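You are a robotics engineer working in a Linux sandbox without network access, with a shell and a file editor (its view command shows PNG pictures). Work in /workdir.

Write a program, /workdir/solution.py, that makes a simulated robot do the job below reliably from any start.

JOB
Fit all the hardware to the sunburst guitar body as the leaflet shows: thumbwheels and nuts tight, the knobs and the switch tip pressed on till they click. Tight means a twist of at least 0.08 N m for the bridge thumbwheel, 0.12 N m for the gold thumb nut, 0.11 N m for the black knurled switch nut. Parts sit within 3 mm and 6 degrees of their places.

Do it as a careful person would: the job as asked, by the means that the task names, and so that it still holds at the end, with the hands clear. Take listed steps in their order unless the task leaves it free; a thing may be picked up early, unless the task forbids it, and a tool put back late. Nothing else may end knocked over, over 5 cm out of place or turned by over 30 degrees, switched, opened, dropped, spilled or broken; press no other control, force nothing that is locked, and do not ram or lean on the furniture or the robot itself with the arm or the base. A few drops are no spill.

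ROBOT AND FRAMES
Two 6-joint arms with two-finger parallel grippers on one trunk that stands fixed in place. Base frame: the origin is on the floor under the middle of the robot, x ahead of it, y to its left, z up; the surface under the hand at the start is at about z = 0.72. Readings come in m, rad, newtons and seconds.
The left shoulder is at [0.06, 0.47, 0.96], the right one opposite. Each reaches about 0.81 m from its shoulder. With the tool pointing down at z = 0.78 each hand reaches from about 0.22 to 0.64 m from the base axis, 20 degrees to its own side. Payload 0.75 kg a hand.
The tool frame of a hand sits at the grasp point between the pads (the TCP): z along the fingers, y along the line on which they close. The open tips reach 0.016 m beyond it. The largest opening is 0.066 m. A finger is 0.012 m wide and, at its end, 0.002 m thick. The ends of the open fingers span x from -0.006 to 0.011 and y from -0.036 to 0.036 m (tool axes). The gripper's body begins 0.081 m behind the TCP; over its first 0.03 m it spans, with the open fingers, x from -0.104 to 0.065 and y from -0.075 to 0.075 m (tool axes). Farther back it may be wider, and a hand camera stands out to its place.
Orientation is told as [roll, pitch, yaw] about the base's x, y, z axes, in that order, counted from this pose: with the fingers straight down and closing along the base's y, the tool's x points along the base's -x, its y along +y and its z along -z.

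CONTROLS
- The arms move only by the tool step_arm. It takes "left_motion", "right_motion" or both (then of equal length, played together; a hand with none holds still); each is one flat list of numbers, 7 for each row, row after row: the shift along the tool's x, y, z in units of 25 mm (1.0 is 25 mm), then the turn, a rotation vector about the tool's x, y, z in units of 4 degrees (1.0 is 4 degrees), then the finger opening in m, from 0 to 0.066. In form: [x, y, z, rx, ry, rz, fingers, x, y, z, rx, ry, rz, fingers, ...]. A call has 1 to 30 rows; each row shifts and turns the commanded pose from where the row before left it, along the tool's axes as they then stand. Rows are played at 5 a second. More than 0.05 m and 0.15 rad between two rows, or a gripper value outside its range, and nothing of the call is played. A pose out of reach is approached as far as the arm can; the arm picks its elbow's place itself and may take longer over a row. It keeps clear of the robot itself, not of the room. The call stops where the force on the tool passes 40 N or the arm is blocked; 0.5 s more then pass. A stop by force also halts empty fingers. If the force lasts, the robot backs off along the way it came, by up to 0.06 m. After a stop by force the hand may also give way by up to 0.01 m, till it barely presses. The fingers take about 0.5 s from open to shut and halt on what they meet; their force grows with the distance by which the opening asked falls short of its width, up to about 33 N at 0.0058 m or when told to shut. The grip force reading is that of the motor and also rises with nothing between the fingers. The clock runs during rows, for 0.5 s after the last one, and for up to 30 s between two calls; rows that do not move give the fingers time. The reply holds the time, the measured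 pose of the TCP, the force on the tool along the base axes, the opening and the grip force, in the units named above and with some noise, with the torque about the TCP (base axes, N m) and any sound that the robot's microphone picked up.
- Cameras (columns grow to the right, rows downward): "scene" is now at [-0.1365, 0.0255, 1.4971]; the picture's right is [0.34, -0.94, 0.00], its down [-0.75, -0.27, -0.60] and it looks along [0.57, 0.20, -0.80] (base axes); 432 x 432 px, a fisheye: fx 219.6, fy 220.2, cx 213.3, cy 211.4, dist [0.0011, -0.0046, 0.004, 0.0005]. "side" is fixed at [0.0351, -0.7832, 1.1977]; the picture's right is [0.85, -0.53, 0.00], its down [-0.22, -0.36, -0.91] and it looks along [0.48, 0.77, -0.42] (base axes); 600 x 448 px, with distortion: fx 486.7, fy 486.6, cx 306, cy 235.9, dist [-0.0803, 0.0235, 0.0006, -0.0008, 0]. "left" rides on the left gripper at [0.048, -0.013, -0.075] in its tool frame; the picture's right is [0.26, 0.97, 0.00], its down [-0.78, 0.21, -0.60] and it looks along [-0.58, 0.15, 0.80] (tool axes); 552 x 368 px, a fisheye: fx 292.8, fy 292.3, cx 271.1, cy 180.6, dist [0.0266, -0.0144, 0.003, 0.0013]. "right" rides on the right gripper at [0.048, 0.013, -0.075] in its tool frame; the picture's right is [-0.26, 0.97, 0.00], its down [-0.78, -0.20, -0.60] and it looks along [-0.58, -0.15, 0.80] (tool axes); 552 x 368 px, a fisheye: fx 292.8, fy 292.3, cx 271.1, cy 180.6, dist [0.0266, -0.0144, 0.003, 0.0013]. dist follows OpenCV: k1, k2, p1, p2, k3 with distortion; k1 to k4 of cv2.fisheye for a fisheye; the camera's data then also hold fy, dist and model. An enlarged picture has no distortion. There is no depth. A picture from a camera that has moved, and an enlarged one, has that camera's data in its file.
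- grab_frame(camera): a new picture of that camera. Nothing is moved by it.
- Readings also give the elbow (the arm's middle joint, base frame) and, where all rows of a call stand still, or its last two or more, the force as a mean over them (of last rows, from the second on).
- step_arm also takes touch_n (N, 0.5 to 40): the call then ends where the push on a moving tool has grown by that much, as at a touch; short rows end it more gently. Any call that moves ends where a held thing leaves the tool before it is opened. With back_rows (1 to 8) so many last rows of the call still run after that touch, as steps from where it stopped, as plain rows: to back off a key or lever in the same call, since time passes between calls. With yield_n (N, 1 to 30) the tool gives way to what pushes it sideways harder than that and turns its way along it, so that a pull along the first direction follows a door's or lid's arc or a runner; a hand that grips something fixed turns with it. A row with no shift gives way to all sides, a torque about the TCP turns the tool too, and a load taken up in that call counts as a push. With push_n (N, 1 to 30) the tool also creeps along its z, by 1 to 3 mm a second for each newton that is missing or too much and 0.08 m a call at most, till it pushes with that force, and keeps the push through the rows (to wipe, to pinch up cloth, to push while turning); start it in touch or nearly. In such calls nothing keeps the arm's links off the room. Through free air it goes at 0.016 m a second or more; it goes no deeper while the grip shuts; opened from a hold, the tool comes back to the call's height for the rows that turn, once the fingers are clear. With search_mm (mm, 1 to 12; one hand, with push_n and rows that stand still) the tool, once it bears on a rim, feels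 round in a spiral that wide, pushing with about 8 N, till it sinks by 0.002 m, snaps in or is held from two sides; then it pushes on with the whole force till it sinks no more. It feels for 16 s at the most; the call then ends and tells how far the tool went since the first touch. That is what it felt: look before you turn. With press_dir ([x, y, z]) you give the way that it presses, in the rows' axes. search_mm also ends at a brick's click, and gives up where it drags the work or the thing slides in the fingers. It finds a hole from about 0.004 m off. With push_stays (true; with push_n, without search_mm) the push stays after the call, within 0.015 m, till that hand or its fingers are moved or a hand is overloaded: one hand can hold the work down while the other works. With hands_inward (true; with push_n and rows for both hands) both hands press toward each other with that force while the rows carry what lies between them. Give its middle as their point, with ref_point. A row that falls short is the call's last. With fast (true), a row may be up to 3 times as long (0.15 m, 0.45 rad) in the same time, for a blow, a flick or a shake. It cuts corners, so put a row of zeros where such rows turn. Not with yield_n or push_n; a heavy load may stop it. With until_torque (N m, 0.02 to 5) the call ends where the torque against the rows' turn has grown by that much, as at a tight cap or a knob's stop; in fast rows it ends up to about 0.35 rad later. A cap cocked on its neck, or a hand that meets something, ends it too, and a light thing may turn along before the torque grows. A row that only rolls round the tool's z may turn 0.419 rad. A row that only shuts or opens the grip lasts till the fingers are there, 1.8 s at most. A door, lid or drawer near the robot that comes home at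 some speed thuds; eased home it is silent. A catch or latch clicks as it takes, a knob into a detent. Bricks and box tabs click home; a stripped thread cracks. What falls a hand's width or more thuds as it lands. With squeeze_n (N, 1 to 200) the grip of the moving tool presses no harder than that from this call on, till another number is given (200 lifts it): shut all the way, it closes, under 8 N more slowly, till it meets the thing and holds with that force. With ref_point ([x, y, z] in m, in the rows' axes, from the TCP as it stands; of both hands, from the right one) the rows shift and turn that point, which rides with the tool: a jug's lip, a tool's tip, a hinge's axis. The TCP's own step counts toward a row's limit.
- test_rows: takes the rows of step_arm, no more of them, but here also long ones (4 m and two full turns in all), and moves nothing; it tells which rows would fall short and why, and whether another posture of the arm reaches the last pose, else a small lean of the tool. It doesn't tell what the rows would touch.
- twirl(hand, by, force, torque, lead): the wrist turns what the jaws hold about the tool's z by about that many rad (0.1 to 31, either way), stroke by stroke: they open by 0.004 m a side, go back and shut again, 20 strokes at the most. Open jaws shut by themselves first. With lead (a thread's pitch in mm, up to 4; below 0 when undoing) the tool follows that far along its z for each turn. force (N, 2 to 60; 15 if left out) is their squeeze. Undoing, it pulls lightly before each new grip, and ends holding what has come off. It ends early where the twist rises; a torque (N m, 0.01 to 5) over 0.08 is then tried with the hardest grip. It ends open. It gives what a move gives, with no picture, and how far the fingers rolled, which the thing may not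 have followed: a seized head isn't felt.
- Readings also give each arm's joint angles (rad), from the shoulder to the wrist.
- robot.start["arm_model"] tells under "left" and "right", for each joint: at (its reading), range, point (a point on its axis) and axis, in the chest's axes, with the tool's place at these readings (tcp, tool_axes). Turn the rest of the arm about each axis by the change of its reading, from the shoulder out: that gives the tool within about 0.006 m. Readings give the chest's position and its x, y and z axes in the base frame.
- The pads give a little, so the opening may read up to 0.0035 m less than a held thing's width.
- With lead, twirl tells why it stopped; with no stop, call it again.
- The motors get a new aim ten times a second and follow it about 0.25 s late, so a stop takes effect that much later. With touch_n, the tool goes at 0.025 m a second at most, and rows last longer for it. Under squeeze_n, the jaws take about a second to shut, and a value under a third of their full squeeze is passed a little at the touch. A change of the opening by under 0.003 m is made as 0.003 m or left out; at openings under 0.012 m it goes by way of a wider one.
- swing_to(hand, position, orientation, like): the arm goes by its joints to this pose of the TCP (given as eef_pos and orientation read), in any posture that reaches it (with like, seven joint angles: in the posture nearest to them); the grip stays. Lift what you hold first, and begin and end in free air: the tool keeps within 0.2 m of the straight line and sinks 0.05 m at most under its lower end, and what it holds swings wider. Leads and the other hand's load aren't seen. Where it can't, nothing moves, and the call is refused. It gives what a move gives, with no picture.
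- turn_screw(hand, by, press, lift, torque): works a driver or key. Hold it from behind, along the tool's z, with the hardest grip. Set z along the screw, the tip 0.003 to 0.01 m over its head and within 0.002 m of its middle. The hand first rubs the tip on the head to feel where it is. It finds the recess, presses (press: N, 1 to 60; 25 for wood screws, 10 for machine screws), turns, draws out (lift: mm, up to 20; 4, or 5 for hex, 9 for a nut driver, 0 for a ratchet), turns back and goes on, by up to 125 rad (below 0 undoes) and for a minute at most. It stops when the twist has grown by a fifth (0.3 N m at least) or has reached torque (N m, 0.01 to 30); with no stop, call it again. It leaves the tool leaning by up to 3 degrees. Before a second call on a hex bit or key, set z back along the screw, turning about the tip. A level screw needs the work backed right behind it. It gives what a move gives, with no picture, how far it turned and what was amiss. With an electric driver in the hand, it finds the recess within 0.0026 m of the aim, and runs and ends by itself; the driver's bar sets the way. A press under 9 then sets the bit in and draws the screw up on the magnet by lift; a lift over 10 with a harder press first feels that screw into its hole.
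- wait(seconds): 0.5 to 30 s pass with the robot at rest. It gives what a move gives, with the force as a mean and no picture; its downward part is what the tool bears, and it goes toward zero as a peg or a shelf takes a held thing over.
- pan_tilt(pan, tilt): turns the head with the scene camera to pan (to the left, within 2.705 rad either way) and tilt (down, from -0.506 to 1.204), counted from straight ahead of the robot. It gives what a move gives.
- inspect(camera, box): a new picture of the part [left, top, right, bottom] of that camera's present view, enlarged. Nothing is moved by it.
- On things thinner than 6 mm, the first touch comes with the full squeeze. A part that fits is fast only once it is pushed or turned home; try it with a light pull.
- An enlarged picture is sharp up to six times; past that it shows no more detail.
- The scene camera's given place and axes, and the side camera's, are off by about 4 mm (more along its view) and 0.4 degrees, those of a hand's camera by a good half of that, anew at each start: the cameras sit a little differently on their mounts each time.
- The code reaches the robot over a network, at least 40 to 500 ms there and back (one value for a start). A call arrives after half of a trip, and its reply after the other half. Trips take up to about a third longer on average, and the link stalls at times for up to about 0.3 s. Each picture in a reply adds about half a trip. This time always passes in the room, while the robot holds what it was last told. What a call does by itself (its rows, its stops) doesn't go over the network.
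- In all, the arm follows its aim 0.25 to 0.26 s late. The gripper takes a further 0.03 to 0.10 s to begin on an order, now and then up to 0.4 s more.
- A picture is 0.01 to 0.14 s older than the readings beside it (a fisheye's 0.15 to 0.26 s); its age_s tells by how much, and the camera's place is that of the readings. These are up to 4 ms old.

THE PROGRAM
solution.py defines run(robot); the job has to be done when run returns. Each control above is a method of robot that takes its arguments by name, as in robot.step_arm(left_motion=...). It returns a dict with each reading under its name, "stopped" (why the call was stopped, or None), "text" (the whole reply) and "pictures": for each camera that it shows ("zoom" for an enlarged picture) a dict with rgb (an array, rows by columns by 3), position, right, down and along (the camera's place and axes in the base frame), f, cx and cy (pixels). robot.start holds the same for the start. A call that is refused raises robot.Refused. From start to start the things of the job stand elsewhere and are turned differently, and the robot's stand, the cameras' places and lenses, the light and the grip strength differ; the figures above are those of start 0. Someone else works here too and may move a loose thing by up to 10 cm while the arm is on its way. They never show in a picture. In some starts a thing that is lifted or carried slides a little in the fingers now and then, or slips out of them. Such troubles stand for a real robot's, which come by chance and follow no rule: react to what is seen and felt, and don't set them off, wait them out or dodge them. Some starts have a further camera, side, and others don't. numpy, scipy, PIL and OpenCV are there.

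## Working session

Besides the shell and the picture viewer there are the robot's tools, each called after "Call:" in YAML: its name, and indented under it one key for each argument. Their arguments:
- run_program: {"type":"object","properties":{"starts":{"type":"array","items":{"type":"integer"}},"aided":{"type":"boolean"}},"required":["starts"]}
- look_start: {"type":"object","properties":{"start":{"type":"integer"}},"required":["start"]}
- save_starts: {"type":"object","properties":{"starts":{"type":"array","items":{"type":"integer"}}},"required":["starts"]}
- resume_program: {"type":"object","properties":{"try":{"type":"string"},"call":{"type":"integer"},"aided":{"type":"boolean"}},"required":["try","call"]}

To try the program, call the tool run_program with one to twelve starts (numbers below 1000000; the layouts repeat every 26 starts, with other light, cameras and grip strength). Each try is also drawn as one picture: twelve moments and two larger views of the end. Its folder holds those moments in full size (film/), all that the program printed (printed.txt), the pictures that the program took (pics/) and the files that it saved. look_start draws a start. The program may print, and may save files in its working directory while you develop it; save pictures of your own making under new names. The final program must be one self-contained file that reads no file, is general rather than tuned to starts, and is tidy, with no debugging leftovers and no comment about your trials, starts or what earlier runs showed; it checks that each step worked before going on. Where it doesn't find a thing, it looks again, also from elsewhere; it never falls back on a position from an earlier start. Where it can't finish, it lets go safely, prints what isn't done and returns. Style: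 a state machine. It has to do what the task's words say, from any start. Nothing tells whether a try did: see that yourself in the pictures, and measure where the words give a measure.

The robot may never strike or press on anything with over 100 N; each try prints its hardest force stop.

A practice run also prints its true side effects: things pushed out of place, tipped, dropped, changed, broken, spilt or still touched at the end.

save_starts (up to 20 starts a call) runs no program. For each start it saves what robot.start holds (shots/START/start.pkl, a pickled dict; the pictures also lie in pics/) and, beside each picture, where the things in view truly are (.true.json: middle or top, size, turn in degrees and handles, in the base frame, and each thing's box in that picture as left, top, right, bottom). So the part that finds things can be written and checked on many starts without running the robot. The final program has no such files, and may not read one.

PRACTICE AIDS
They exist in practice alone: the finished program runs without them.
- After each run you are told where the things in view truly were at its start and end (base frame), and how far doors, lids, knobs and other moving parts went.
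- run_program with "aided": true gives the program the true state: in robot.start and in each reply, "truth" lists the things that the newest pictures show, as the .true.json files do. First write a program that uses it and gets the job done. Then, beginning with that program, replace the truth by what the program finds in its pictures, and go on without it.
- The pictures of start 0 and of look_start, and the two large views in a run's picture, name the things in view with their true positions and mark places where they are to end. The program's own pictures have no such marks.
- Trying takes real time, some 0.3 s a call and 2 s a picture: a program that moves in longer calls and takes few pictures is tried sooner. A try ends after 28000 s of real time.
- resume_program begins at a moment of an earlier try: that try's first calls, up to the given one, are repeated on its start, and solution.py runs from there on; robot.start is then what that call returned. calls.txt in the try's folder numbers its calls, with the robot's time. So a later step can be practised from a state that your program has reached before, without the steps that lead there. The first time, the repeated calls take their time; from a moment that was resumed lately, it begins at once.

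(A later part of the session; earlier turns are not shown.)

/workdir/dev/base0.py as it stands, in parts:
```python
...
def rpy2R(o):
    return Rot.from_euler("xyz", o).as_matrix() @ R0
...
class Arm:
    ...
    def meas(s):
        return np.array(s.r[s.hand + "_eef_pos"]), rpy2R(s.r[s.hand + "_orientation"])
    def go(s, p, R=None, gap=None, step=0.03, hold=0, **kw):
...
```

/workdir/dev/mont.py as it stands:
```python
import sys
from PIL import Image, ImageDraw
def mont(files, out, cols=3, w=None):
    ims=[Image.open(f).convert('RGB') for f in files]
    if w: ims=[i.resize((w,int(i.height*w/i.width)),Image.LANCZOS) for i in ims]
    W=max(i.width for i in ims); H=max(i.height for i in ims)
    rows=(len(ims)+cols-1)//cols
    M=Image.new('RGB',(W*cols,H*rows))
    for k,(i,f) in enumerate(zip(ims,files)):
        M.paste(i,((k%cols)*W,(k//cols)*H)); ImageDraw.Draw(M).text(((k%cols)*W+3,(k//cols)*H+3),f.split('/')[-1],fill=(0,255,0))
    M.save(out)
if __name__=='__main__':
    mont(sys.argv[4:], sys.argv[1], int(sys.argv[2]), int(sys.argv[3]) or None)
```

View /tmp/m.png

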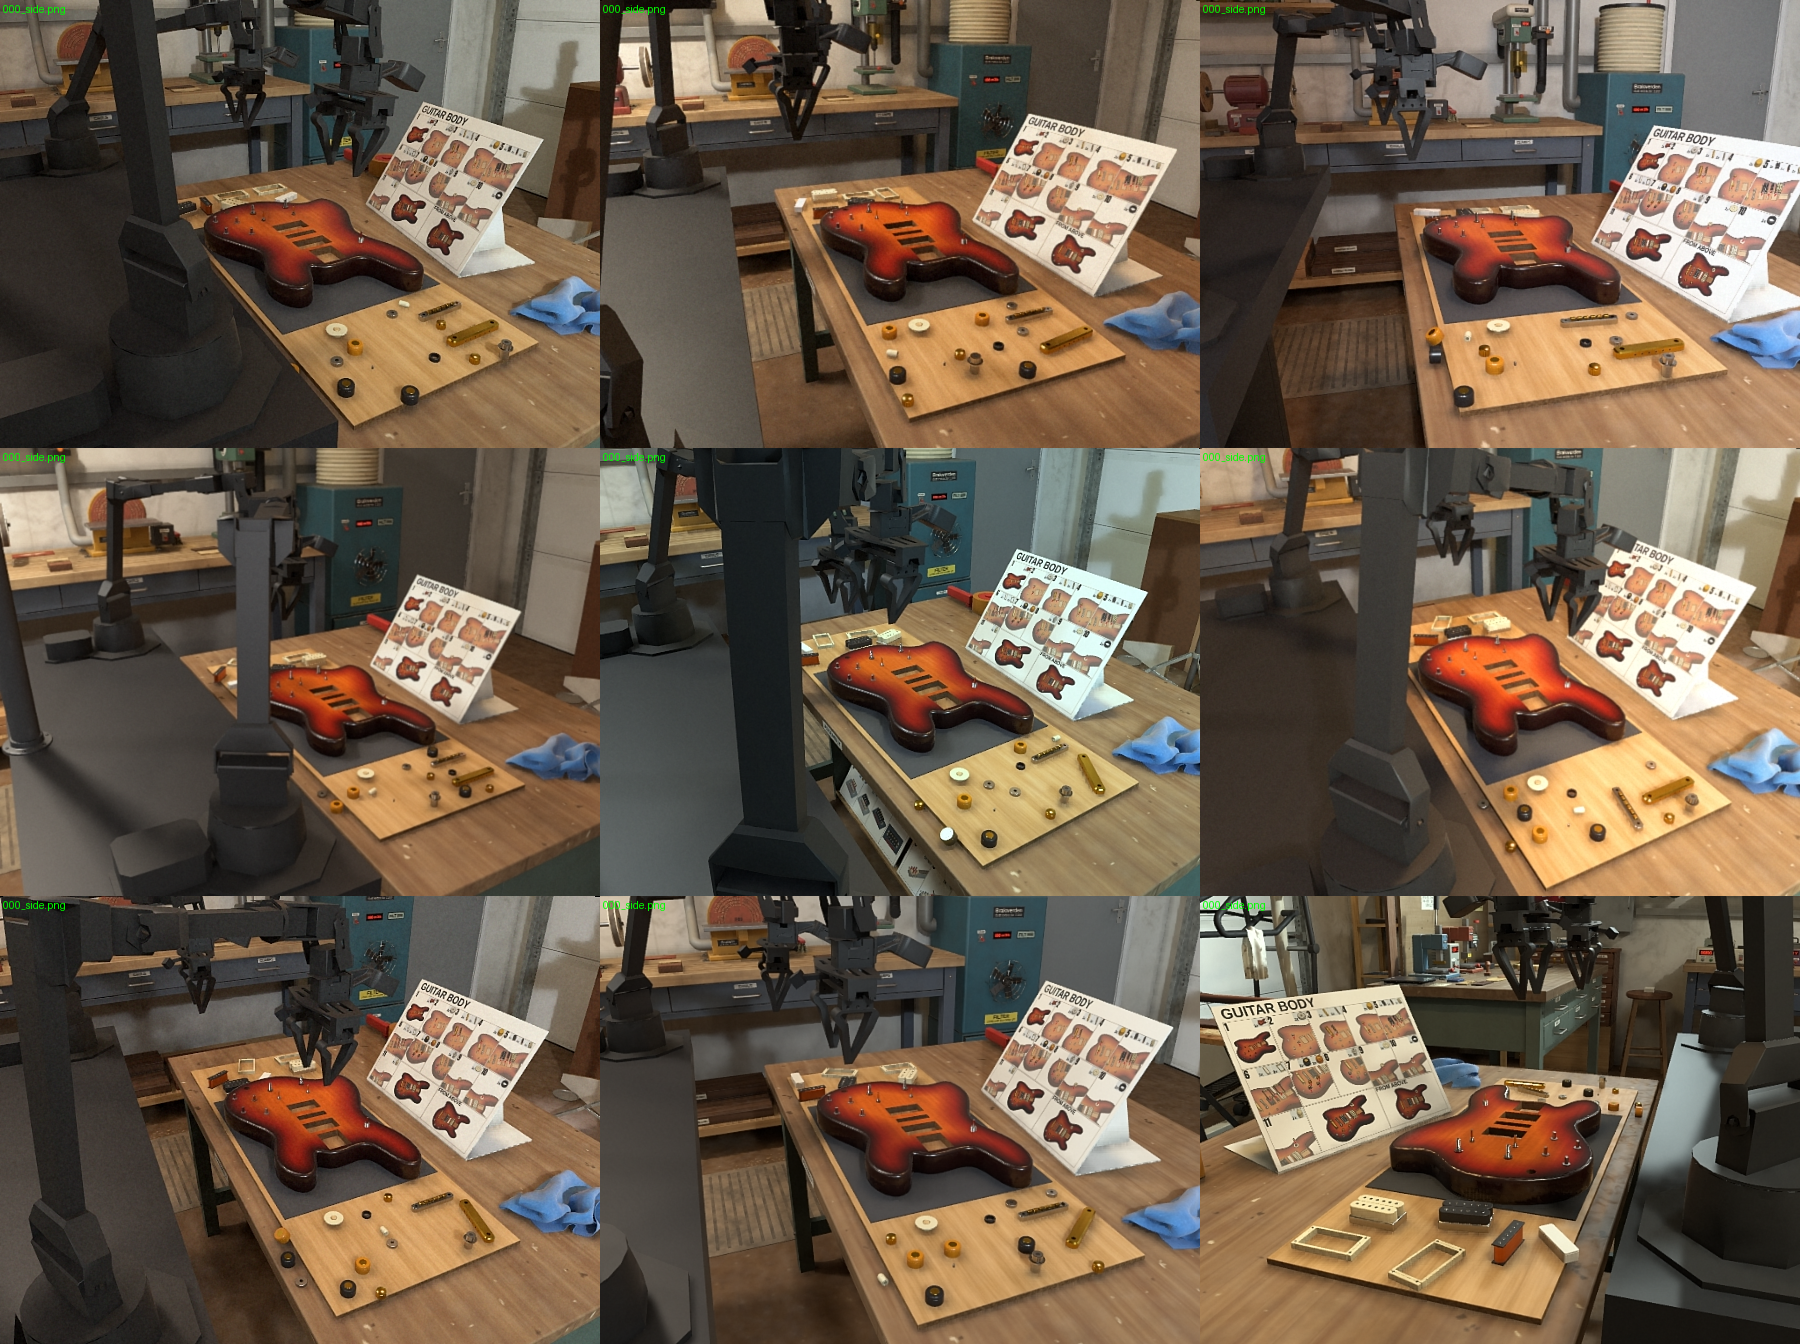

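```bash
cd /workdir; cat > dev/cam.py <<'EOF'
import numpy as np, cv2, json, pickle
from PIL import Image
def load(path):
    d=json.load(open(path.replace('.png','.json'))); d={k:(np.array(v) if isinstance(v,list) else v) for k,v in d.items()}
    d['rgb']=np.array(Image.open(path).convert('RGB')); return d
def project(pic,P,R=None,t=None):
    R=np.stack([pic['right'],pic['down'],pic['along']],1) if R is None else R
    t=pic['position'] if t is None else t
    q=(np.asarray(P,float)-t)@R
    m=pic.get('model'); fx=pic['f']; fy=pic.get('fy',fx)
    if m=='fisheye':
        r=np.hypot(q[...,0],q[...,1])+1e-12; th=np.arctan2(r,q[...,2]); k=pic['dist']; t2=th*th
        s=th*(1+t2*(k[0]+t2*(k[1]+t2*(k[2]+t2*k[3]))))/r
        x,y=q[...,0]*s,q[...,1]*s
    else:
        x,y=q[...,0]/q[...,2],q[...,1]/q[...,2]
        if m=='radial':
            k=pic['dist']; r2=x*x+y*y; s=1+r2*(k[0]+r2*(k[1]+r2*k[4]))
            x,y=x*s+2*k[2]*x*y+k[3]*(r2+2*x*x), y*s+k[2]*(r2+2*y*y)+2*k[3]*x*y
    return np.stack([fx*x+pic['cx'],fy*y+pic['cy']],-1)
def ortho(pic,x0,x1,y0,y1,z,res,R=None,t=None):
    X,Y=np.meshgrid(np.arange(x1,x0,-res),np.arange(y1,y0,-res),indexing='ij')
    uv=project(pic,np.stack([X,Y,0*X+z],-1),R,t).astype(np.float32)
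    return cv2.remap(pic['rgb'],uv[...,0],uv[...,1],cv2.INTER_CUBIC)
EOF
python3 - <<'EOF'
import sys; sys.path.insert(0,'dev')
from cam import *
ims=[]
for s in range(14):
    d=pickle.load(open(f'shots/{s}/start.pkl','rb'))
    m=d['arm_model']
    w=[t for t in json.load(open(f'shots/{s}/pics/000_side.true.json'))['things'] if 'washer' in t['name']][0]['centre']
    print(s,m['left']['point'][1],m['right']['point'][1],d['chest position'],d['head pan, tilt'],d['left_eef_pos'],d['right_eef_pos'],w,list(d['pictures']))
    p=d['pictures']['side']
    im=ortho(p,w[0]-0.15,w[0]+0.3,w[1]-0.05,w[1]+0.6,0.775,0.00125).copy()
    for k in range(0,14):
        cv2.line(im,(k*40,0),(k*40,400),(0,255,0) if k%2==0 else (0,90,0),1); cv2.line(im,(0,k*40),(600,k*40),(0,255,0) if k%2==0 else (0,90,0),1)
    ims.append(im[:360,:520])
ims=ims[:12]
Image.fromarray(np.vstack([np.hstack(ims[i:i+3]) for i in range(0,12,3)])).save('/tmp/m.png')
EOF
```

```text
0 [0.06, 0.47, 0.0] [0.06, -0.47, 0.0] [-0.0, -0.0001, 0.9599] [0.347, 0.925] [0.2596, 0.128, 1.0769] [0.3055, -0.177, 1.0671] [0.385, -0.255, 0.738] ['scene', 'right', 'left', 'side']
1 [0.06, 0.47, 0.0] [0.06, -0.47, 0.0] [0.0001, 0.0001, 0.9599] [0.318, 1.075] [0.3152, 0.1597, 1.0833] [0.3355, -0.1072, 1.0281] [0.385, -0.205, 0.738] ['scene', 'right', 'left', 'side']
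2 [0.06, 0.47, 0.0] [0.06, -0.47, 0.0] [-0.0, 0.0001, 0.96] [0.023, 1.052] [0.3512, 0.0283, 0.9994] [0.3605, -0.323, 1.001] [0.335, -0.355, 0.738] ['scene', 'right', 'left', 'side']
3 [0.06, 0.47, 0.0] [0.06, -0.47, 0.0] [0.0, -0.0, 0.96] [-0.26, 0.965] [0.3532, 0.2236, 1.0572] [0.2834, -0.0531, 1.0471] [0.435, -0.155, 0.738] ['scene', 'right', 'left', 'side']
4 [0.06, 0.47, 0.0] [0.06, -0.47, 0.0] [-0.0, 0.0001, 0.9599] [-0.314, 0.49] [0.3427, 0.0825, 1.0136] [0.3813, -0.2374, 0.9871] [0.485, -0.355, 0.738] ['scene', 'right', 'left', 'side']
5 [0.06, 0.47, 0.0] [0.06, -0.47, 0.0] [0.0, -0.0001, 0.9601] [0.377, 1.201] [0.3142, 0.1614, 1.0762] [0.2726, -0.0954, 1.0542] [0.385, -0.255, 0.738] ['scene', 'right', 'left', 'side']
6 [0.06, 0.47, 0.0] [0.06, -0.47, 0.0] [-0.0, -0.0, 0.9599] [-0.093, 1.127] [0.3862, 0.1571, 0.9568] [0.3212, -0.1465, 1.0474] [0.435, -0.205, 0.738] ['scene', 'right', 'left', 'side']
7 [0.06, 0.47, 0.0] [0.06, -0.47, 0.0] [0.0001, 0.0001, 0.9601] [0.187, 1.201] [0.3448, 0.0721, 1.0255] [0.4097, -0.2314, 0.9891] [0.335, -0.305, 0.738] ['scene', 'right', 'left', 'side']
8 [0.06, 0.47, 0.0] [0.06, -0.47, 0.0] [0.0001, -0.0001, 0.9598] [-0.021, 0.883] [0.3362, 0.1064, 1.0217] [0.4184, -0.2776, 1.0157] [0.435, -0.305, 0.738] ['scene', 'right', 'left', 'side']
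9 [0.06, 0.47, 0.0] [0.06, -0.47, 0.0] [-0.0, -0.0001, 0.9601] [0.332, 0.81] [0.346, 0.0652, 1.0055] [0.3859, -0.2547, 1.0114] [0.485, -0.305, 0.738] ['scene', 'right', 'left', 'side']
10 [0.06, 0.47, 0.0] [0.06, -0.47, 0.0] [0.0002, -0.0, 0.9599] [-0.127, 0.675] [0.3647, 0.2024, 1.0316] [0.3408, -0.0904, 1.0177] [0.335, -0.205, 0.738] ['scene', 'right', 'left', 'side']
11 [0.06, 0.47, 0.0] [0.06, -0.47, 0.0] [-0.0, -0.0, 0.96] [-0.274, 0.62] [0.279, 0.0752, 1.0509] [0.3489, -0.2763, 1.0063] [0.485, -0.305, 0.738] ['scene', 'right', 'left', 'side']
12 [0.06, 0.47, 0.0] [0.06, -0.47, 0.0] [0.0001, 0.0001, 0.9599] [-0.14, 0.757] [0.3348, 0.1114, 0.9968] [0.3126, -0.1643, 1.0798] [0.435, -0.305, 0.738] ['scene', 'right', 'left', 'side']
13 [0.06, 0.47, 0.0] [0.06, -0.47, 0.0] [0.0, -0.0, 0.9601] [0.099, 1.052] [0.3381, 0.1017, 1.0426] [0.4746, -0.3304, 0.9897] [0.385, -0.305, 0.738] ['scene', 'right', 'left', 'side']
```

View /tmp/m.png

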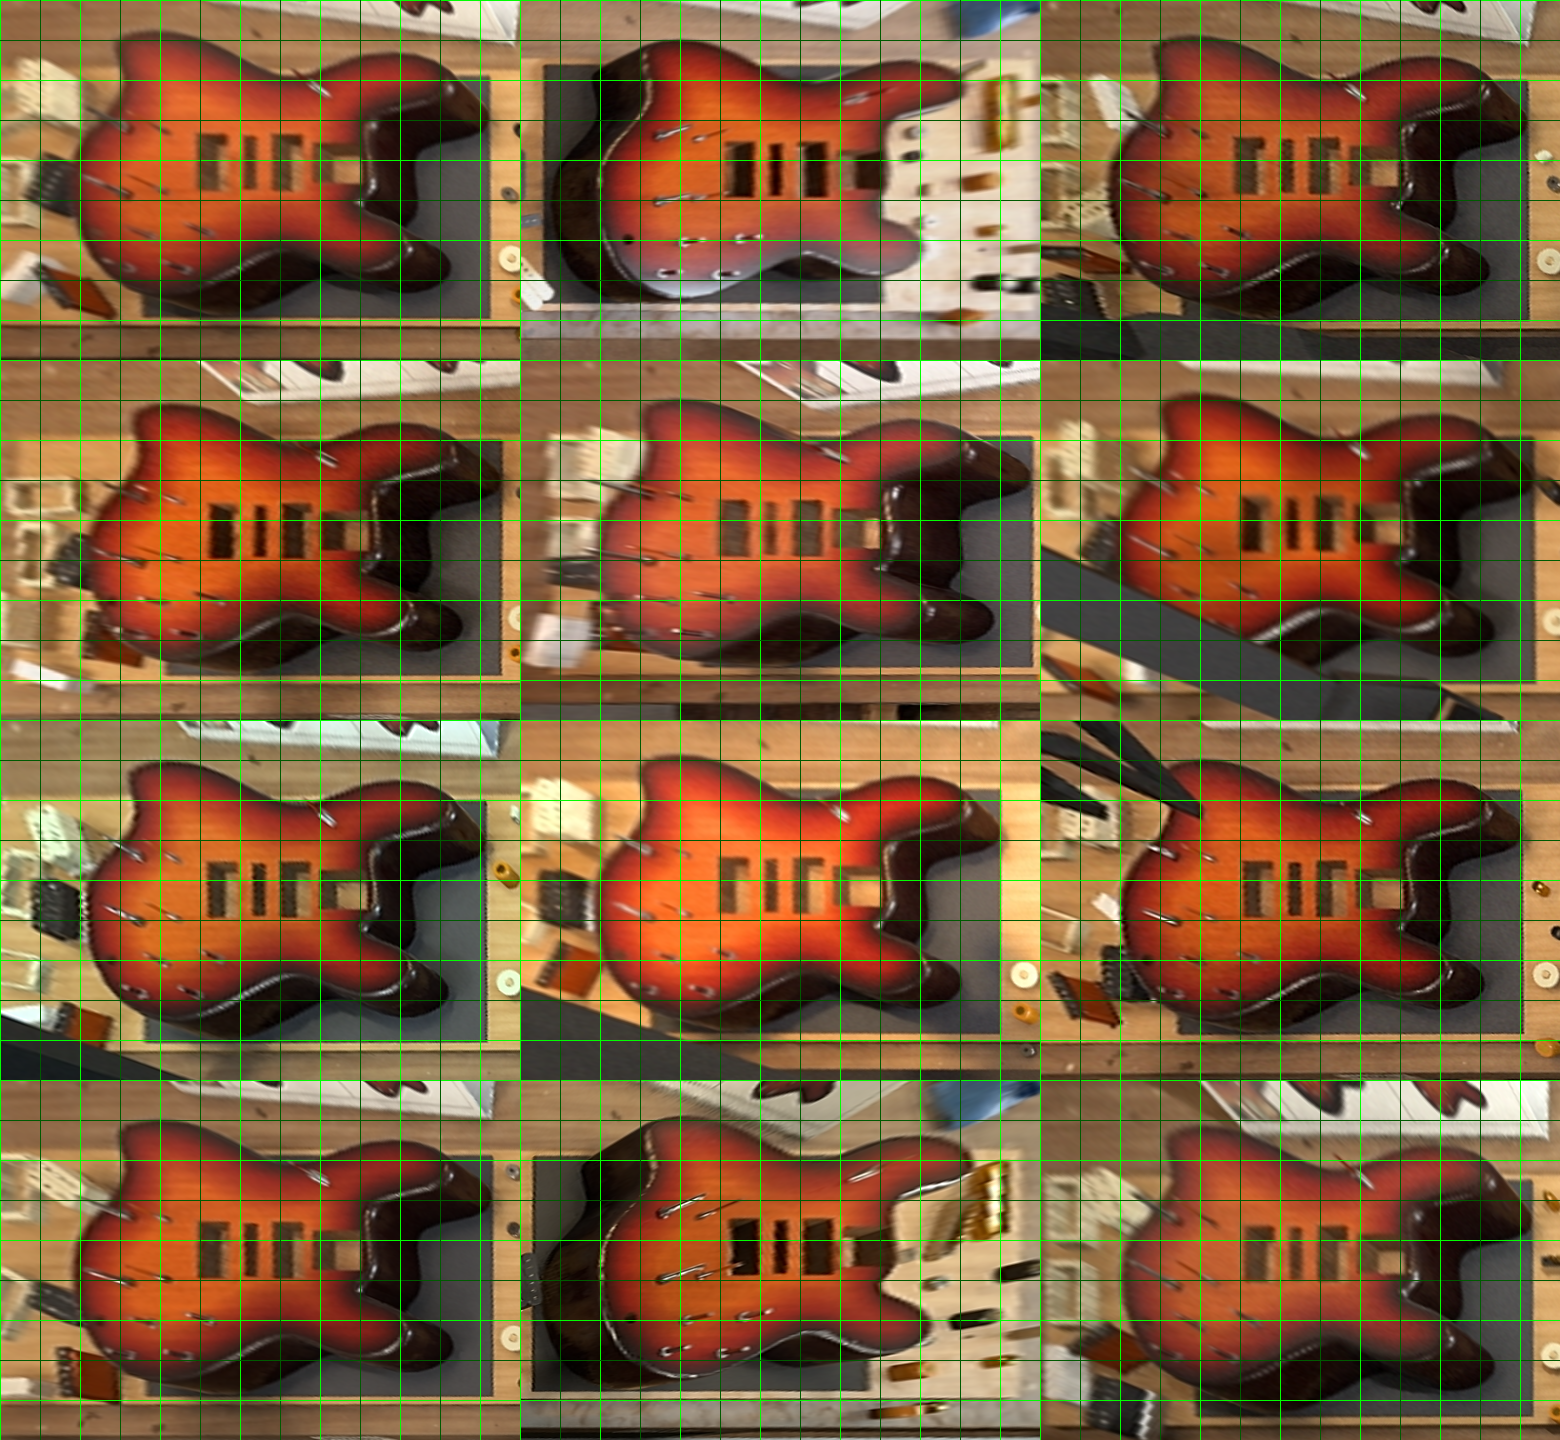

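```bash
cd /workdir; cat dev/base0.py > solution.py; cat >> solution.py <<'EOF'
def proj(pic, P):
    q = (np.array(P) - pic["position"]) @ np.stack([pic["right"], pic["down"], pic["along"]], 1)
    return pic["f"] * q[0] / q[2] + pic["cx"], pic["f"] * q[1] / q[2] + pic["cy"]
def run(robot):
    a = Arm(robot, "right")
    side = robot.start["pictures"]["side"]
    P = np.array([0.42, -0.25, 0.92])
    for yaw, gap in ((1.0, 0.02), (-0.57, 0.066), (-0.57, 0.018), (-2.14, 0.018)):
        a.go(P, rpy2R([0, 0, yaw]), gap=gap, hold=2)
        u, v = proj(side, P + [0, 0, 0.09])
        robot.inspect(camera="side", box=[int(u - 110), int(v - 82), int(u + 110), int(v + 82)])
    a.go([0.44, -0.06, 0.85], rpy2R([0, -0.2, 0]), gap=0.0, step=0.015)
    robot.inspect(camera="side", box=[170, 170, 420, 350])
    a.go([0.485, -0.075, 0.81], step=0.01)
    robot.grab_frame(camera="right")
    r = a.go([0.485, -0.075, 0.765], step=0.005, touch_n=8)
    print(r["text"])
    robot.inspect(camera="side", box=[170, 170, 420, 350])
    for k in range(5):
        r = a.go(a.p + [-0.012, 0, 0], step=0.004, hold=2)
        if r["stopped"]: break
    print(r["text"])
    robot.inspect(camera="side", box=[170, 170, 420, 350])
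    a.p, a.R = a.meas()
    a.go(a.p + [0.01, 0, 0.08], step=0.01)
    robot.inspect(camera="side", box=[170, 170, 420, 350])
EOF
```

```text
(no output)
```

Call:
run_program:
  starts: [0]

```text
start 0: the program ran to its end; ended at 36 s after 22 calls; force stops 0; side effects: none; picture: runs/007_start0/film.png
truly, at the start (base frame, m): cream twin-coil pickup middle [0.59, 0.335, 0.742], turned -90.0 degrees; pickup ring middle [0.583, 0.433, 0.733], turned 25.0 degrees; black twin-coil pickup middle [0.47, 0.321, 0.742], turned -117.0 degrees; pickup ring middle [0.475, 0.418, 0.733], turned -90.0 degrees; narrow copper coil middle [0.335, 0.315, 0.742], turned -53.0 degrees; white coil cover middle [0.357, 0.393, 0.736], turned 47.0 degrees; six-saddle bridge middle [0.489, -0.319, 0.736], turned -84.0 degrees; gold tailpiece middle [0.614, -0.333, 0.735], turned -78.0 degrees; cream switch washer middle [0.385, -0.255, 0.738], turned -90.0 degrees; barrel jack middle [0.433, -0.388, 0.743], turned 87.0 degrees; bridge thumbwheel middle [0.352, -0.321, 0.732], turned 8.0 degrees; gold thumb nut middle [0.289, -0.257, 0.726], turned 31.0 degrees; bridge thumbwheel middle [0.476, -0.245, 0.732], turned -173.0 degrees; gold thumb nut middle [0.499, -0.397, 0.735], turned -109.0 degrees; amber speed knob middle [0.334, -0.271, 0.736], turned 22.0 degrees; amber speed knob middle [0.29, -0.365, 0.732], turned 153.0 degrees
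truly, at the end (base frame, m): cream twin-coil pickup middle [0.59, 0.335, 0.742], turned -90.0 degrees; pickup ring middle [0.583, 0.433, 0.733], turned 25.0 degrees; black twin-coil pickup middle [0.47, 0.321, 0.742], turned -117.0 degrees; pickup ring middle [0.475, 0.418, 0.733], turned -90.0 degrees; narrow copper coil middle [0.335, 0.315, 0.742], turned -53.0 degrees; white coil cover middle [0.357, 0.393, 0.736], turned 47.0 degrees; six-saddle bridge middle [0.489, -0.319, 0.736], turned -84.0 degrees; gold tailpiece middle [0.614, -0.333, 0.735], turned -78.0 degrees; cream switch washer middle [0.385, -0.255, 0.738], turned -90.0 degrees; barrel jack middle [0.433, -0.388, 0.743], turned 87.0 degrees; bridge thumbwheel middle [0.352, -0.321, 0.732], turned 8.0 degrees; gold thumb nut middle [0.289, -0.257, 0.726], turned 31.0 degrees; bridge thumbwheel middle [0.476, -0.245, 0.732], turned -173.0 degrees; gold thumb nut middle [0.499, -0.397, 0.735], turned -109.0 degrees; amber speed knob middle [0.334, -0.271, 0.736], turned 22.0 degrees; amber speed knob middle [0.29, -0.365, 0.732], turned 154.0 degrees
tion: [0.016, 0.011, -0.004]
left_contact_force: [-0.4, -0.1, 0.0]
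left_moment: [-0.01, -0.05, 0.01]
left_finger_gap: 0.066
left_grip_force: 0.1
left_joint angles: [1.042, 0.14, 0.0, 1.337, 0.002, 1.684, 1.038]
left_elbow: [0.111, 0.3829, 1.2489]
right_eef_pos: [0.4874, -0.0708, 0.7759]
right_orientation: [0.009, -0.204, -0.002]
right_contact_force: [3.8, 4.4, 1.1]
right_moment: [-0.05, 0.13, 0.01]
right_finger_gap: 0.0
right_grip_force: 23.0
right_joint angles: [0.799, 0.944, 0.0, 1.025, -0.162, 1.03, 0.874]
right_elbow: [0.2541, -0.2711, 1.0881]
right joints allow a turn about the tool's z of: [2.094, -3.84]
chest position: [-0.0001, -0.0001, 0.9599]
chest axes: [[1.0, 0.0, 0.0001], [0.0, 1.0, 0.0], [-0.0001, 0.0, 1.0]]
head pan, tilt: [0.347, 0.925]
stopped in row 10 (right hand): the force on the tool changed by as much as was asked; the commanded pose now lies on the row's line, as far along as the tool got
right go [ 0.473 -0.075  0.765] err [ 8.7  1.1 10.7] [ 0.67 -0.75 -0.55] F [7.9, 6.3, 2.2] stop None [] 6.28
right go [ 0.461 -0.075  0.765] err [11.5 -2.1 10.9] [ 0.5  -0.86 -0.81] F [7.5, 6.6, 1.5] stop None [] 7.21
right go [ 0.449 -0.075  0.765] err [14.3 -2.6 11. ] [ 0.61 -0.92 -0.84] F [11.5, 6.8, -0.1] stop None [] 7.10
right go [ 0.437 -0.075  0.765] err [20.1 -5.2 11.8] [ 0.88 -1.33 -1.41] F [13.1, 9.3, -2.2] stop None [] 7.45
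right go [ 0.425 -0.075  0.765] err [23.9 -7.8 12.8] [ 0.87 -1.56 -1.7 ] F [13.4, 7.7, -1.4] stop None [] 5.78
clock: 33.3
left_eef_pos: [0.2595, 0.1281, 1.0772]
left_orientation: [0.016, 0.011, -0.004]
left_contact_force: [-0.7, 0.5, 0.1]
left_mean force: [0.04, 0.16, -0.39]
left_moment: [0.0, -0.01, -0.03]
left_finger_gap: 0.066
left_grip_force: 0.0
left_joint angles: [1.042, 0.14, 0.0, 1.335, 0.002, 1.684, 1.038]
left_elbow: [0.111, 0.3829, 1.2489]
right_eef_pos: [0.4489, -0.0828, 0.7778]
right_orientation: [0.016, -0.227, -0.033]
right_contact_force: [13.4, 7.7, -1.4]
right_mean force: [13.7, 7.38, -0.2]
right_moment: [-0.01, 0.09, -0.01]
right_finger_gap: 0.0
right_grip_force: 23.2
right_joint angles: [0.843, 0.808, 0.0, 1.293, -0.209, 0.894, 0.991]
right_elbow: [0.232, -0.2779, 1.124]
right joints allow a turn about the tool's z of: [1.92, -4.014]
chest position: [0.0001, -0.0001, 0.9599]
chest axes: [[1.0, 0.0, -0.0002], [0.0, 1.0, -0.0001], [0.0002, 0.0001, 1.0]]
head pan, tilt: [0.347, 0.925]
right go [ 0.4589 -0.0828  0.8578] err [-22.5  10.  -16.7] [-1.54  1.92  1.56] F [-0.6, 1.0, -3.8] stop None [] 6.54
```

```bash
cd /workdir; grep " go " runs/007_start0/printed.txt; python3 dev/mont.py /tmp/m.png 3 0 runs/007_start0/pics/*_zoom.png runs/007_start0/pics/0[01][1-9]_right.png
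```

```text
right go [ 0.42 -0.25  0.92] err [1.9 1.3 3.1] [ 0.46 -0.02 -0.17] F [0.6, -0.2, 1.6] stop None [] 2.61
right go [ 0.42 -0.25  0.92] err [0.4 1.  0.4] [ 0.32  0.07 -0.06] F [2.0, 0.2, 0.8] stop None [] 3.38
right go [ 0.42 -0.25  0.92] err [0.4 0.9 0.2] [ 0.4   0.09 -0.06] F [2.0, 0.6, -0.1] stop None [] 1.55
right go [ 0.42 -0.25  0.92] err [-0.4  0.8 -0.2] [ 0.31  0.28 -0.06] F [-1.7, -2.0, -0.6] stop None [] 3.23
right go [ 0.44 -0.06  0.85] err [-0.5 -0.8  1.4] [-0.11  0.34 -0.6 ] F [-4.2, -5.5, 1.4] stop None [] 4.84
right go [ 0.485 -0.075  0.81 ] err [-0.2  0.2  0.7] [-0.17  0.29 -0.43] F [-6.1, -5.7, 0.6] stop None [] 2.10
right go [ 0.485 -0.075  0.765] err [ 2.4  4.2 10.9] [ 0.5  -0.23 -0.01] F [3.8, 4.4, 1.1] stop stopped in row 10 (right hand): the force on the tool changed by as much as was asked; the commanded pose now lies on the row's line, as far along as the tool got [] 4.79
right go [ 0.473 -0.075  0.765] err [ 8.7  1.1 10.7] [ 0.67 -0.75 -0.55] F [7.9, 6.3, 2.2] stop None [] 6.28
right go [ 0.461 -0.075  0.765] err [11.5 -2.1 10.9] [ 0.5  -0.86 -0.81] F [7.5, 6.6, 1.5] stop None [] 7.21
right go [ 0.449 -0.075  0.765] err [14.3 -2.6 11. ] [ 0.61 -0.92 -0.84] F [11.5, 6.8, -0.1] stop None [] 7.10
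right go [ 0.437 -0.075  0.765] err [20.1 -5.2 11.8] [ 0.88 -1.33 -1.41] F [13.1, 9.3, -2.2] stop None [] 7.45
right go [ 0.425 -0.075  0.765] err [23.9 -7.8 12.8] [ 0.87 -1.56 -1.7 ] F [13.4, 7.7, -1.4] stop None [] 5.78
right go [ 0.4589 -0.0828  0.8578] err [-22.5  10.  -16.7] [-1.54  1.92  1.56] F [-0.6, 1.0, -3.8] stop None [] 6.54
```

View /tmp/m.png

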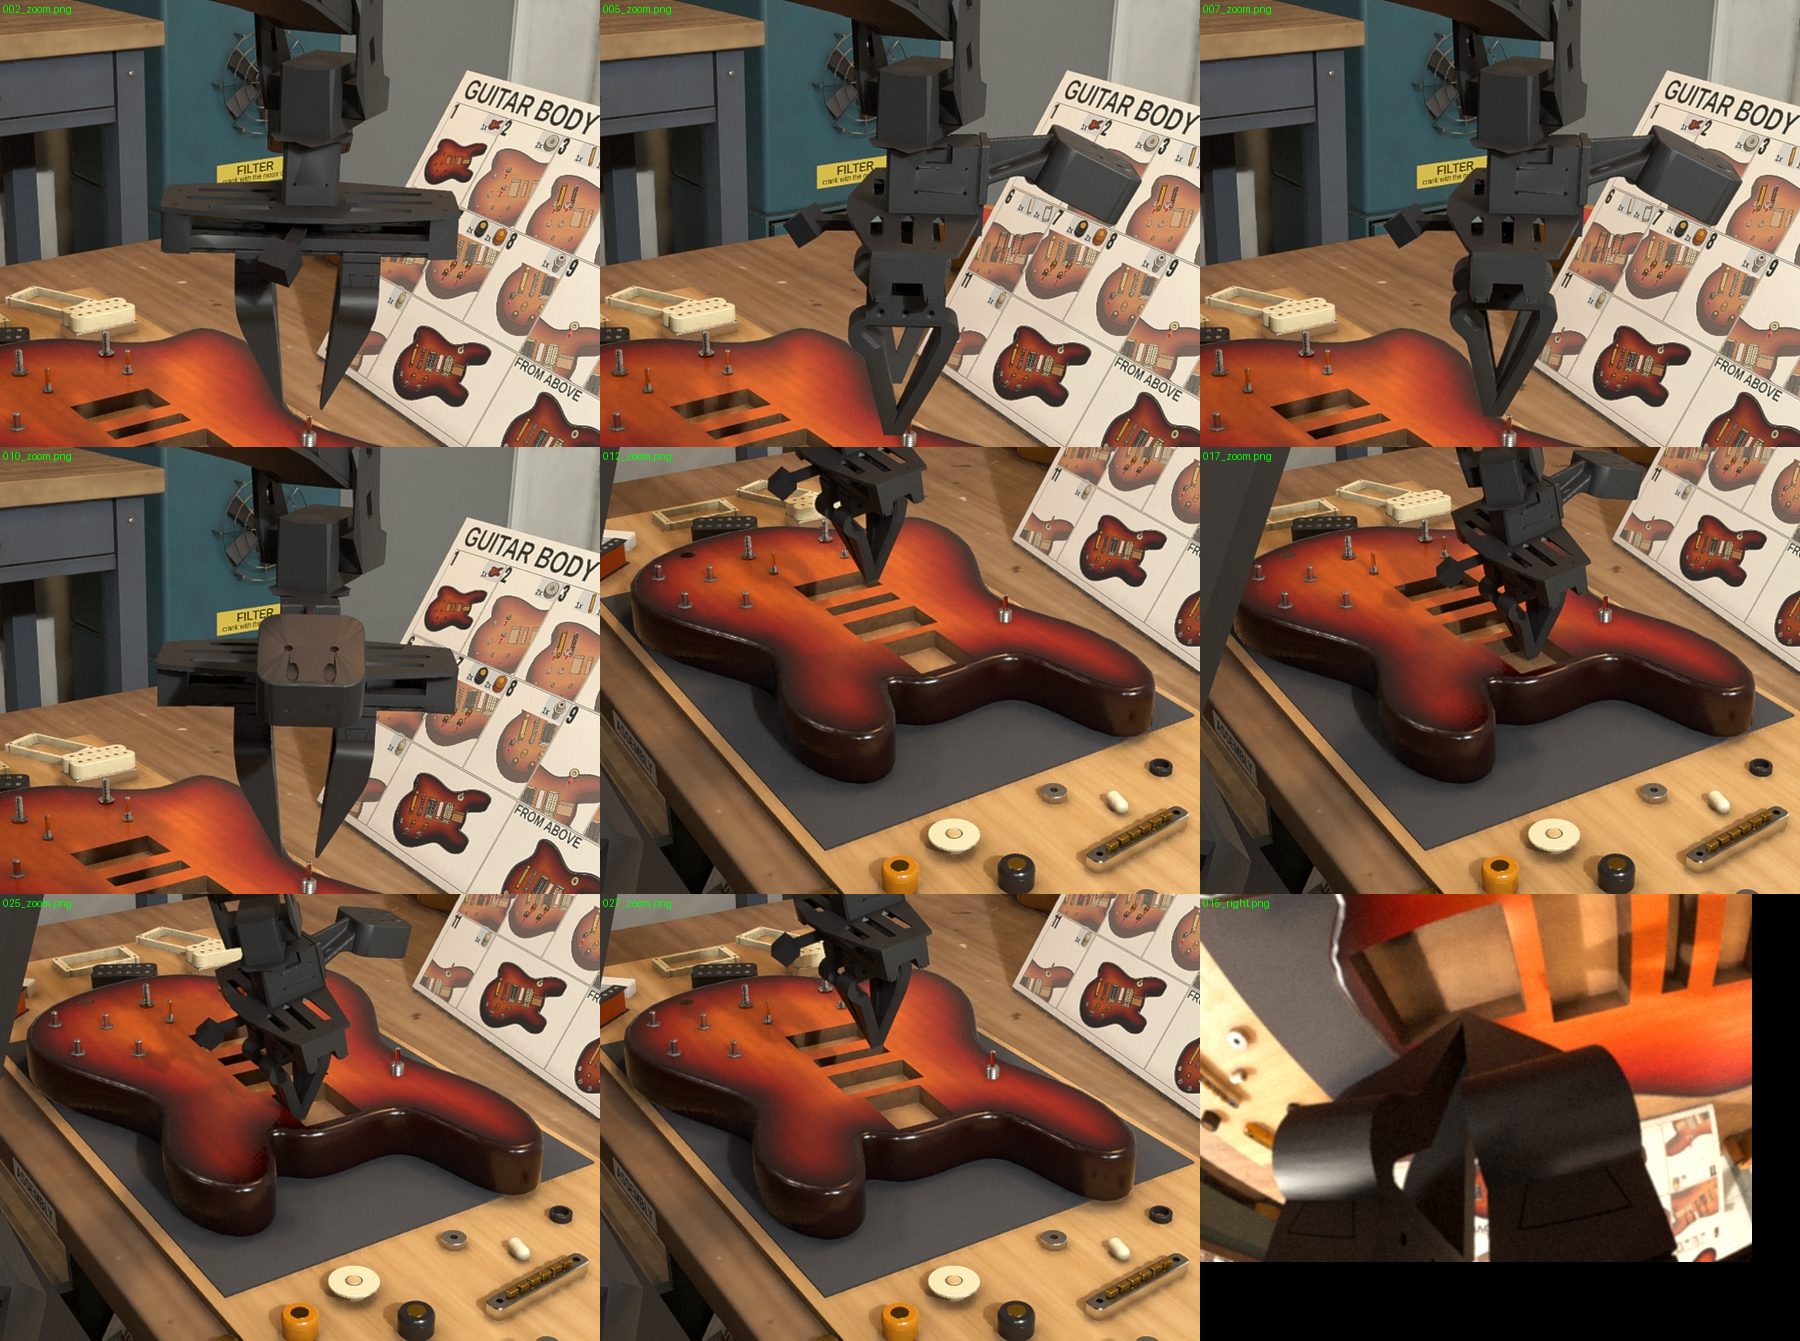

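```bash
cd /workdir; cat > dev/kin.py <<'EOF'
import numpy as np
from scipy.spatial.transform import Rotation as Rot
J=[0,1,3,4,5,6]
def rotm(a,t):
    x,y,z=a; K=np.array([[0,-z,y],[z,0,-x],[-y,x,0]]); return np.eye(3)+np.sin(t)*K+(1-np.cos(t))*K@K
class Kin:
    def __init__(s,m,chest):
        s.at=np.array(m['at'])[J]; s.pt=np.array(m['point'])[J]+chest; ax=np.array(m['axis'])[J]; s.ax=ax/np.linalg.norm(ax,axis=1)[:,None]
        s.tcp=np.array(m['tcp'])+chest; U,_,V=np.linalg.svd(np.array(m['tool_axes']).T); s.R=U@V; s.rng=np.array(m['range'])[J]
    def fk(s,q,full=False):
        R=np.eye(3); t=np.zeros(3); P=[];A=[]
        for i in range(6):
            P.append(R@s.pt[i]+t); A.append(R@s.ax[i])
            Ri=rotm(s.ax[i],q[i]-s.at[i]); t=t+R@(s.pt[i]-Ri@s.pt[i]); R=R@Ri
        if full: return R@s.tcp+t,R@s.R,np.array(P),np.array(A)
        return R@s.tcp+t,R@s.R
EOF
python3 - <<'EOF'
import sys,pickle; sys.path.insert(0,'dev')
from kin import *
np.set_printoptions(precision=4,suppress=True)
for s in (0,4):
  d=pickle.load(open(f'shots/{s}/start.pkl','rb'))
  for h in ('left','right'):
    k=Kin(d['arm_model'][h],np.array([0,0,0.96]))
    p,R,P,A=k.fk(np.array([0,0,np.pi/2,0,np.pi/2,0]),True)
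    print(h,p,R.ravel(),'\n',np.hstack([P,A]))
EOF
cat dev/base0.py > solution.py; cat >> solution.py <<'EOF'
def run(robot):
    t0 = time.time()
    log = []
    w = np.array([t for t in robot.start["truth"] if "washer" in t["name"]][0]["centre"])
    rng = np.random.default_rng(int(w[0] * 1000))
    arms = {h: Arm(robot, h) for h in ("left", "right")}
    arms["right"].go([0.3, -0.4, 1.0], rpy2R([0, 0, 0]))
    for h, sg in (("left", 1), ("right", -1)):
        a = arms[h]
        n = 0
        while n < 16:
            p = np.array([w[0] + rng.uniform(-0.08, 0.2), (w[1] + rng.uniform(0.2, 0.62)) if sg > 0 else w[1] + rng.uniform(-0.15, 0.35), rng.uniform(0.85, 0.95)])
            az = np.arctan2(p[1] - 0.47 * sg, p[0] - 0.06)
            R = rpy2R([rng.uniform(-0.1, 0.1), rng.uniform(-0.4, 0.4), az + rng.uniform(-1.3, 1.3)])
            if np.linalg.norm(p - 0.2 * R[:, 2] - [0.06, 0.47 * sg, 0.96]) > 0.58: continue
            n += 1
            r = a.go(p, R, hold=2)
            q = robot.grab_frame(camera=h)
            log.append(dict(hand=h, cmd=(p, R), r={k: v for k, v in r.items() if k != "truth"}, pic=q["pictures"][h]))
        a.go([0.3, 0.4 * sg, 1.0], rpy2R([0, 0, 0]))
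    pickle.dump(dict(start=robot.start, log=log), open("data.pkl", "wb"))
    print("time", t0, time.time())
EOF
```

```text
left [0.4197 0.47   1.0603] [-1.     -0.0008  0.0008 -0.0008  1.     -0.     -0.0008 -0.     -1.    ] 
 [[ 0.06    0.47    0.912   0.      0.     -1.    ]
 [ 0.06    0.47    0.96    0.      1.      0.    ]
 [ 0.1195  0.47    1.26    0.      1.      0.    ]
 [ 0.3196  0.47    1.26   -1.      0.     -0.0001]
 [ 0.4196  0.47    1.26   -0.      1.     -0.    ]
 [ 0.4196  0.47    1.1553  0.      0.0001  1.    ]]
right [ 0.4196 -0.47    1.0602] [-1.      0.0008  0.0008  0.0008  1.     -0.     -0.0008  0.     -1.    ] 
 [[ 0.06   -0.47    0.9119  0.      0.      1.    ]
 [ 0.06   -0.47    0.96    0.0001  1.      0.    ]
 [ 0.1196 -0.4701  1.2599  0.0001  1.     -0.    ]
 [ 0.3196 -0.47    1.26    1.     -0.0001 -0.0001]
 [ 0.4195 -0.47    1.26    0.0001  1.      0.0001]
 [ 0.4196 -0.47    1.1553 -0.      0.     -1.    ]]
left [0.4196 0.47   1.0602] [-1.     -0.001   0.0007 -0.001   1.     -0.0001 -0.0007 -0.0001 -1.    ] 
 [[ 0.06    0.47    0.9119  0.      0.     -1.    ]
 [ 0.06    0.47    0.96   -0.0001  1.      0.    ]
 [ 0.1195  0.4701  1.26   -0.0001  1.     -0.    ]
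 [ 0.3195  0.47    1.2599 -1.     -0.0001  0.0002]
 [ 0.4195  0.47    1.26   -0.0001  1.     -0.0001]
 [ 0.4196  0.47    1.1552  0.0001  0.0001  1.    ]]
right [ 0.4196 -0.47    1.0603] [-1.      0.0008  0.0008  0.0008  1.     -0.     -0.0008 -0.     -1.    ] 
 [[ 0.06   -0.47    0.912   0.      0.      1.    ]
 [ 0.06   -0.47    0.96    0.      1.      0.    ]
 [ 0.1196 -0.47    1.26    0.      1.     -0.    ]
 [ 0.3196 -0.47    1.26    1.     -0.      0.    ]
 [ 0.4196 -0.47    1.26    0.0001  1.     -0.    ]
 [ 0.4196 -0.47    1.1553  0.0001 -0.     -1.    ]]
```

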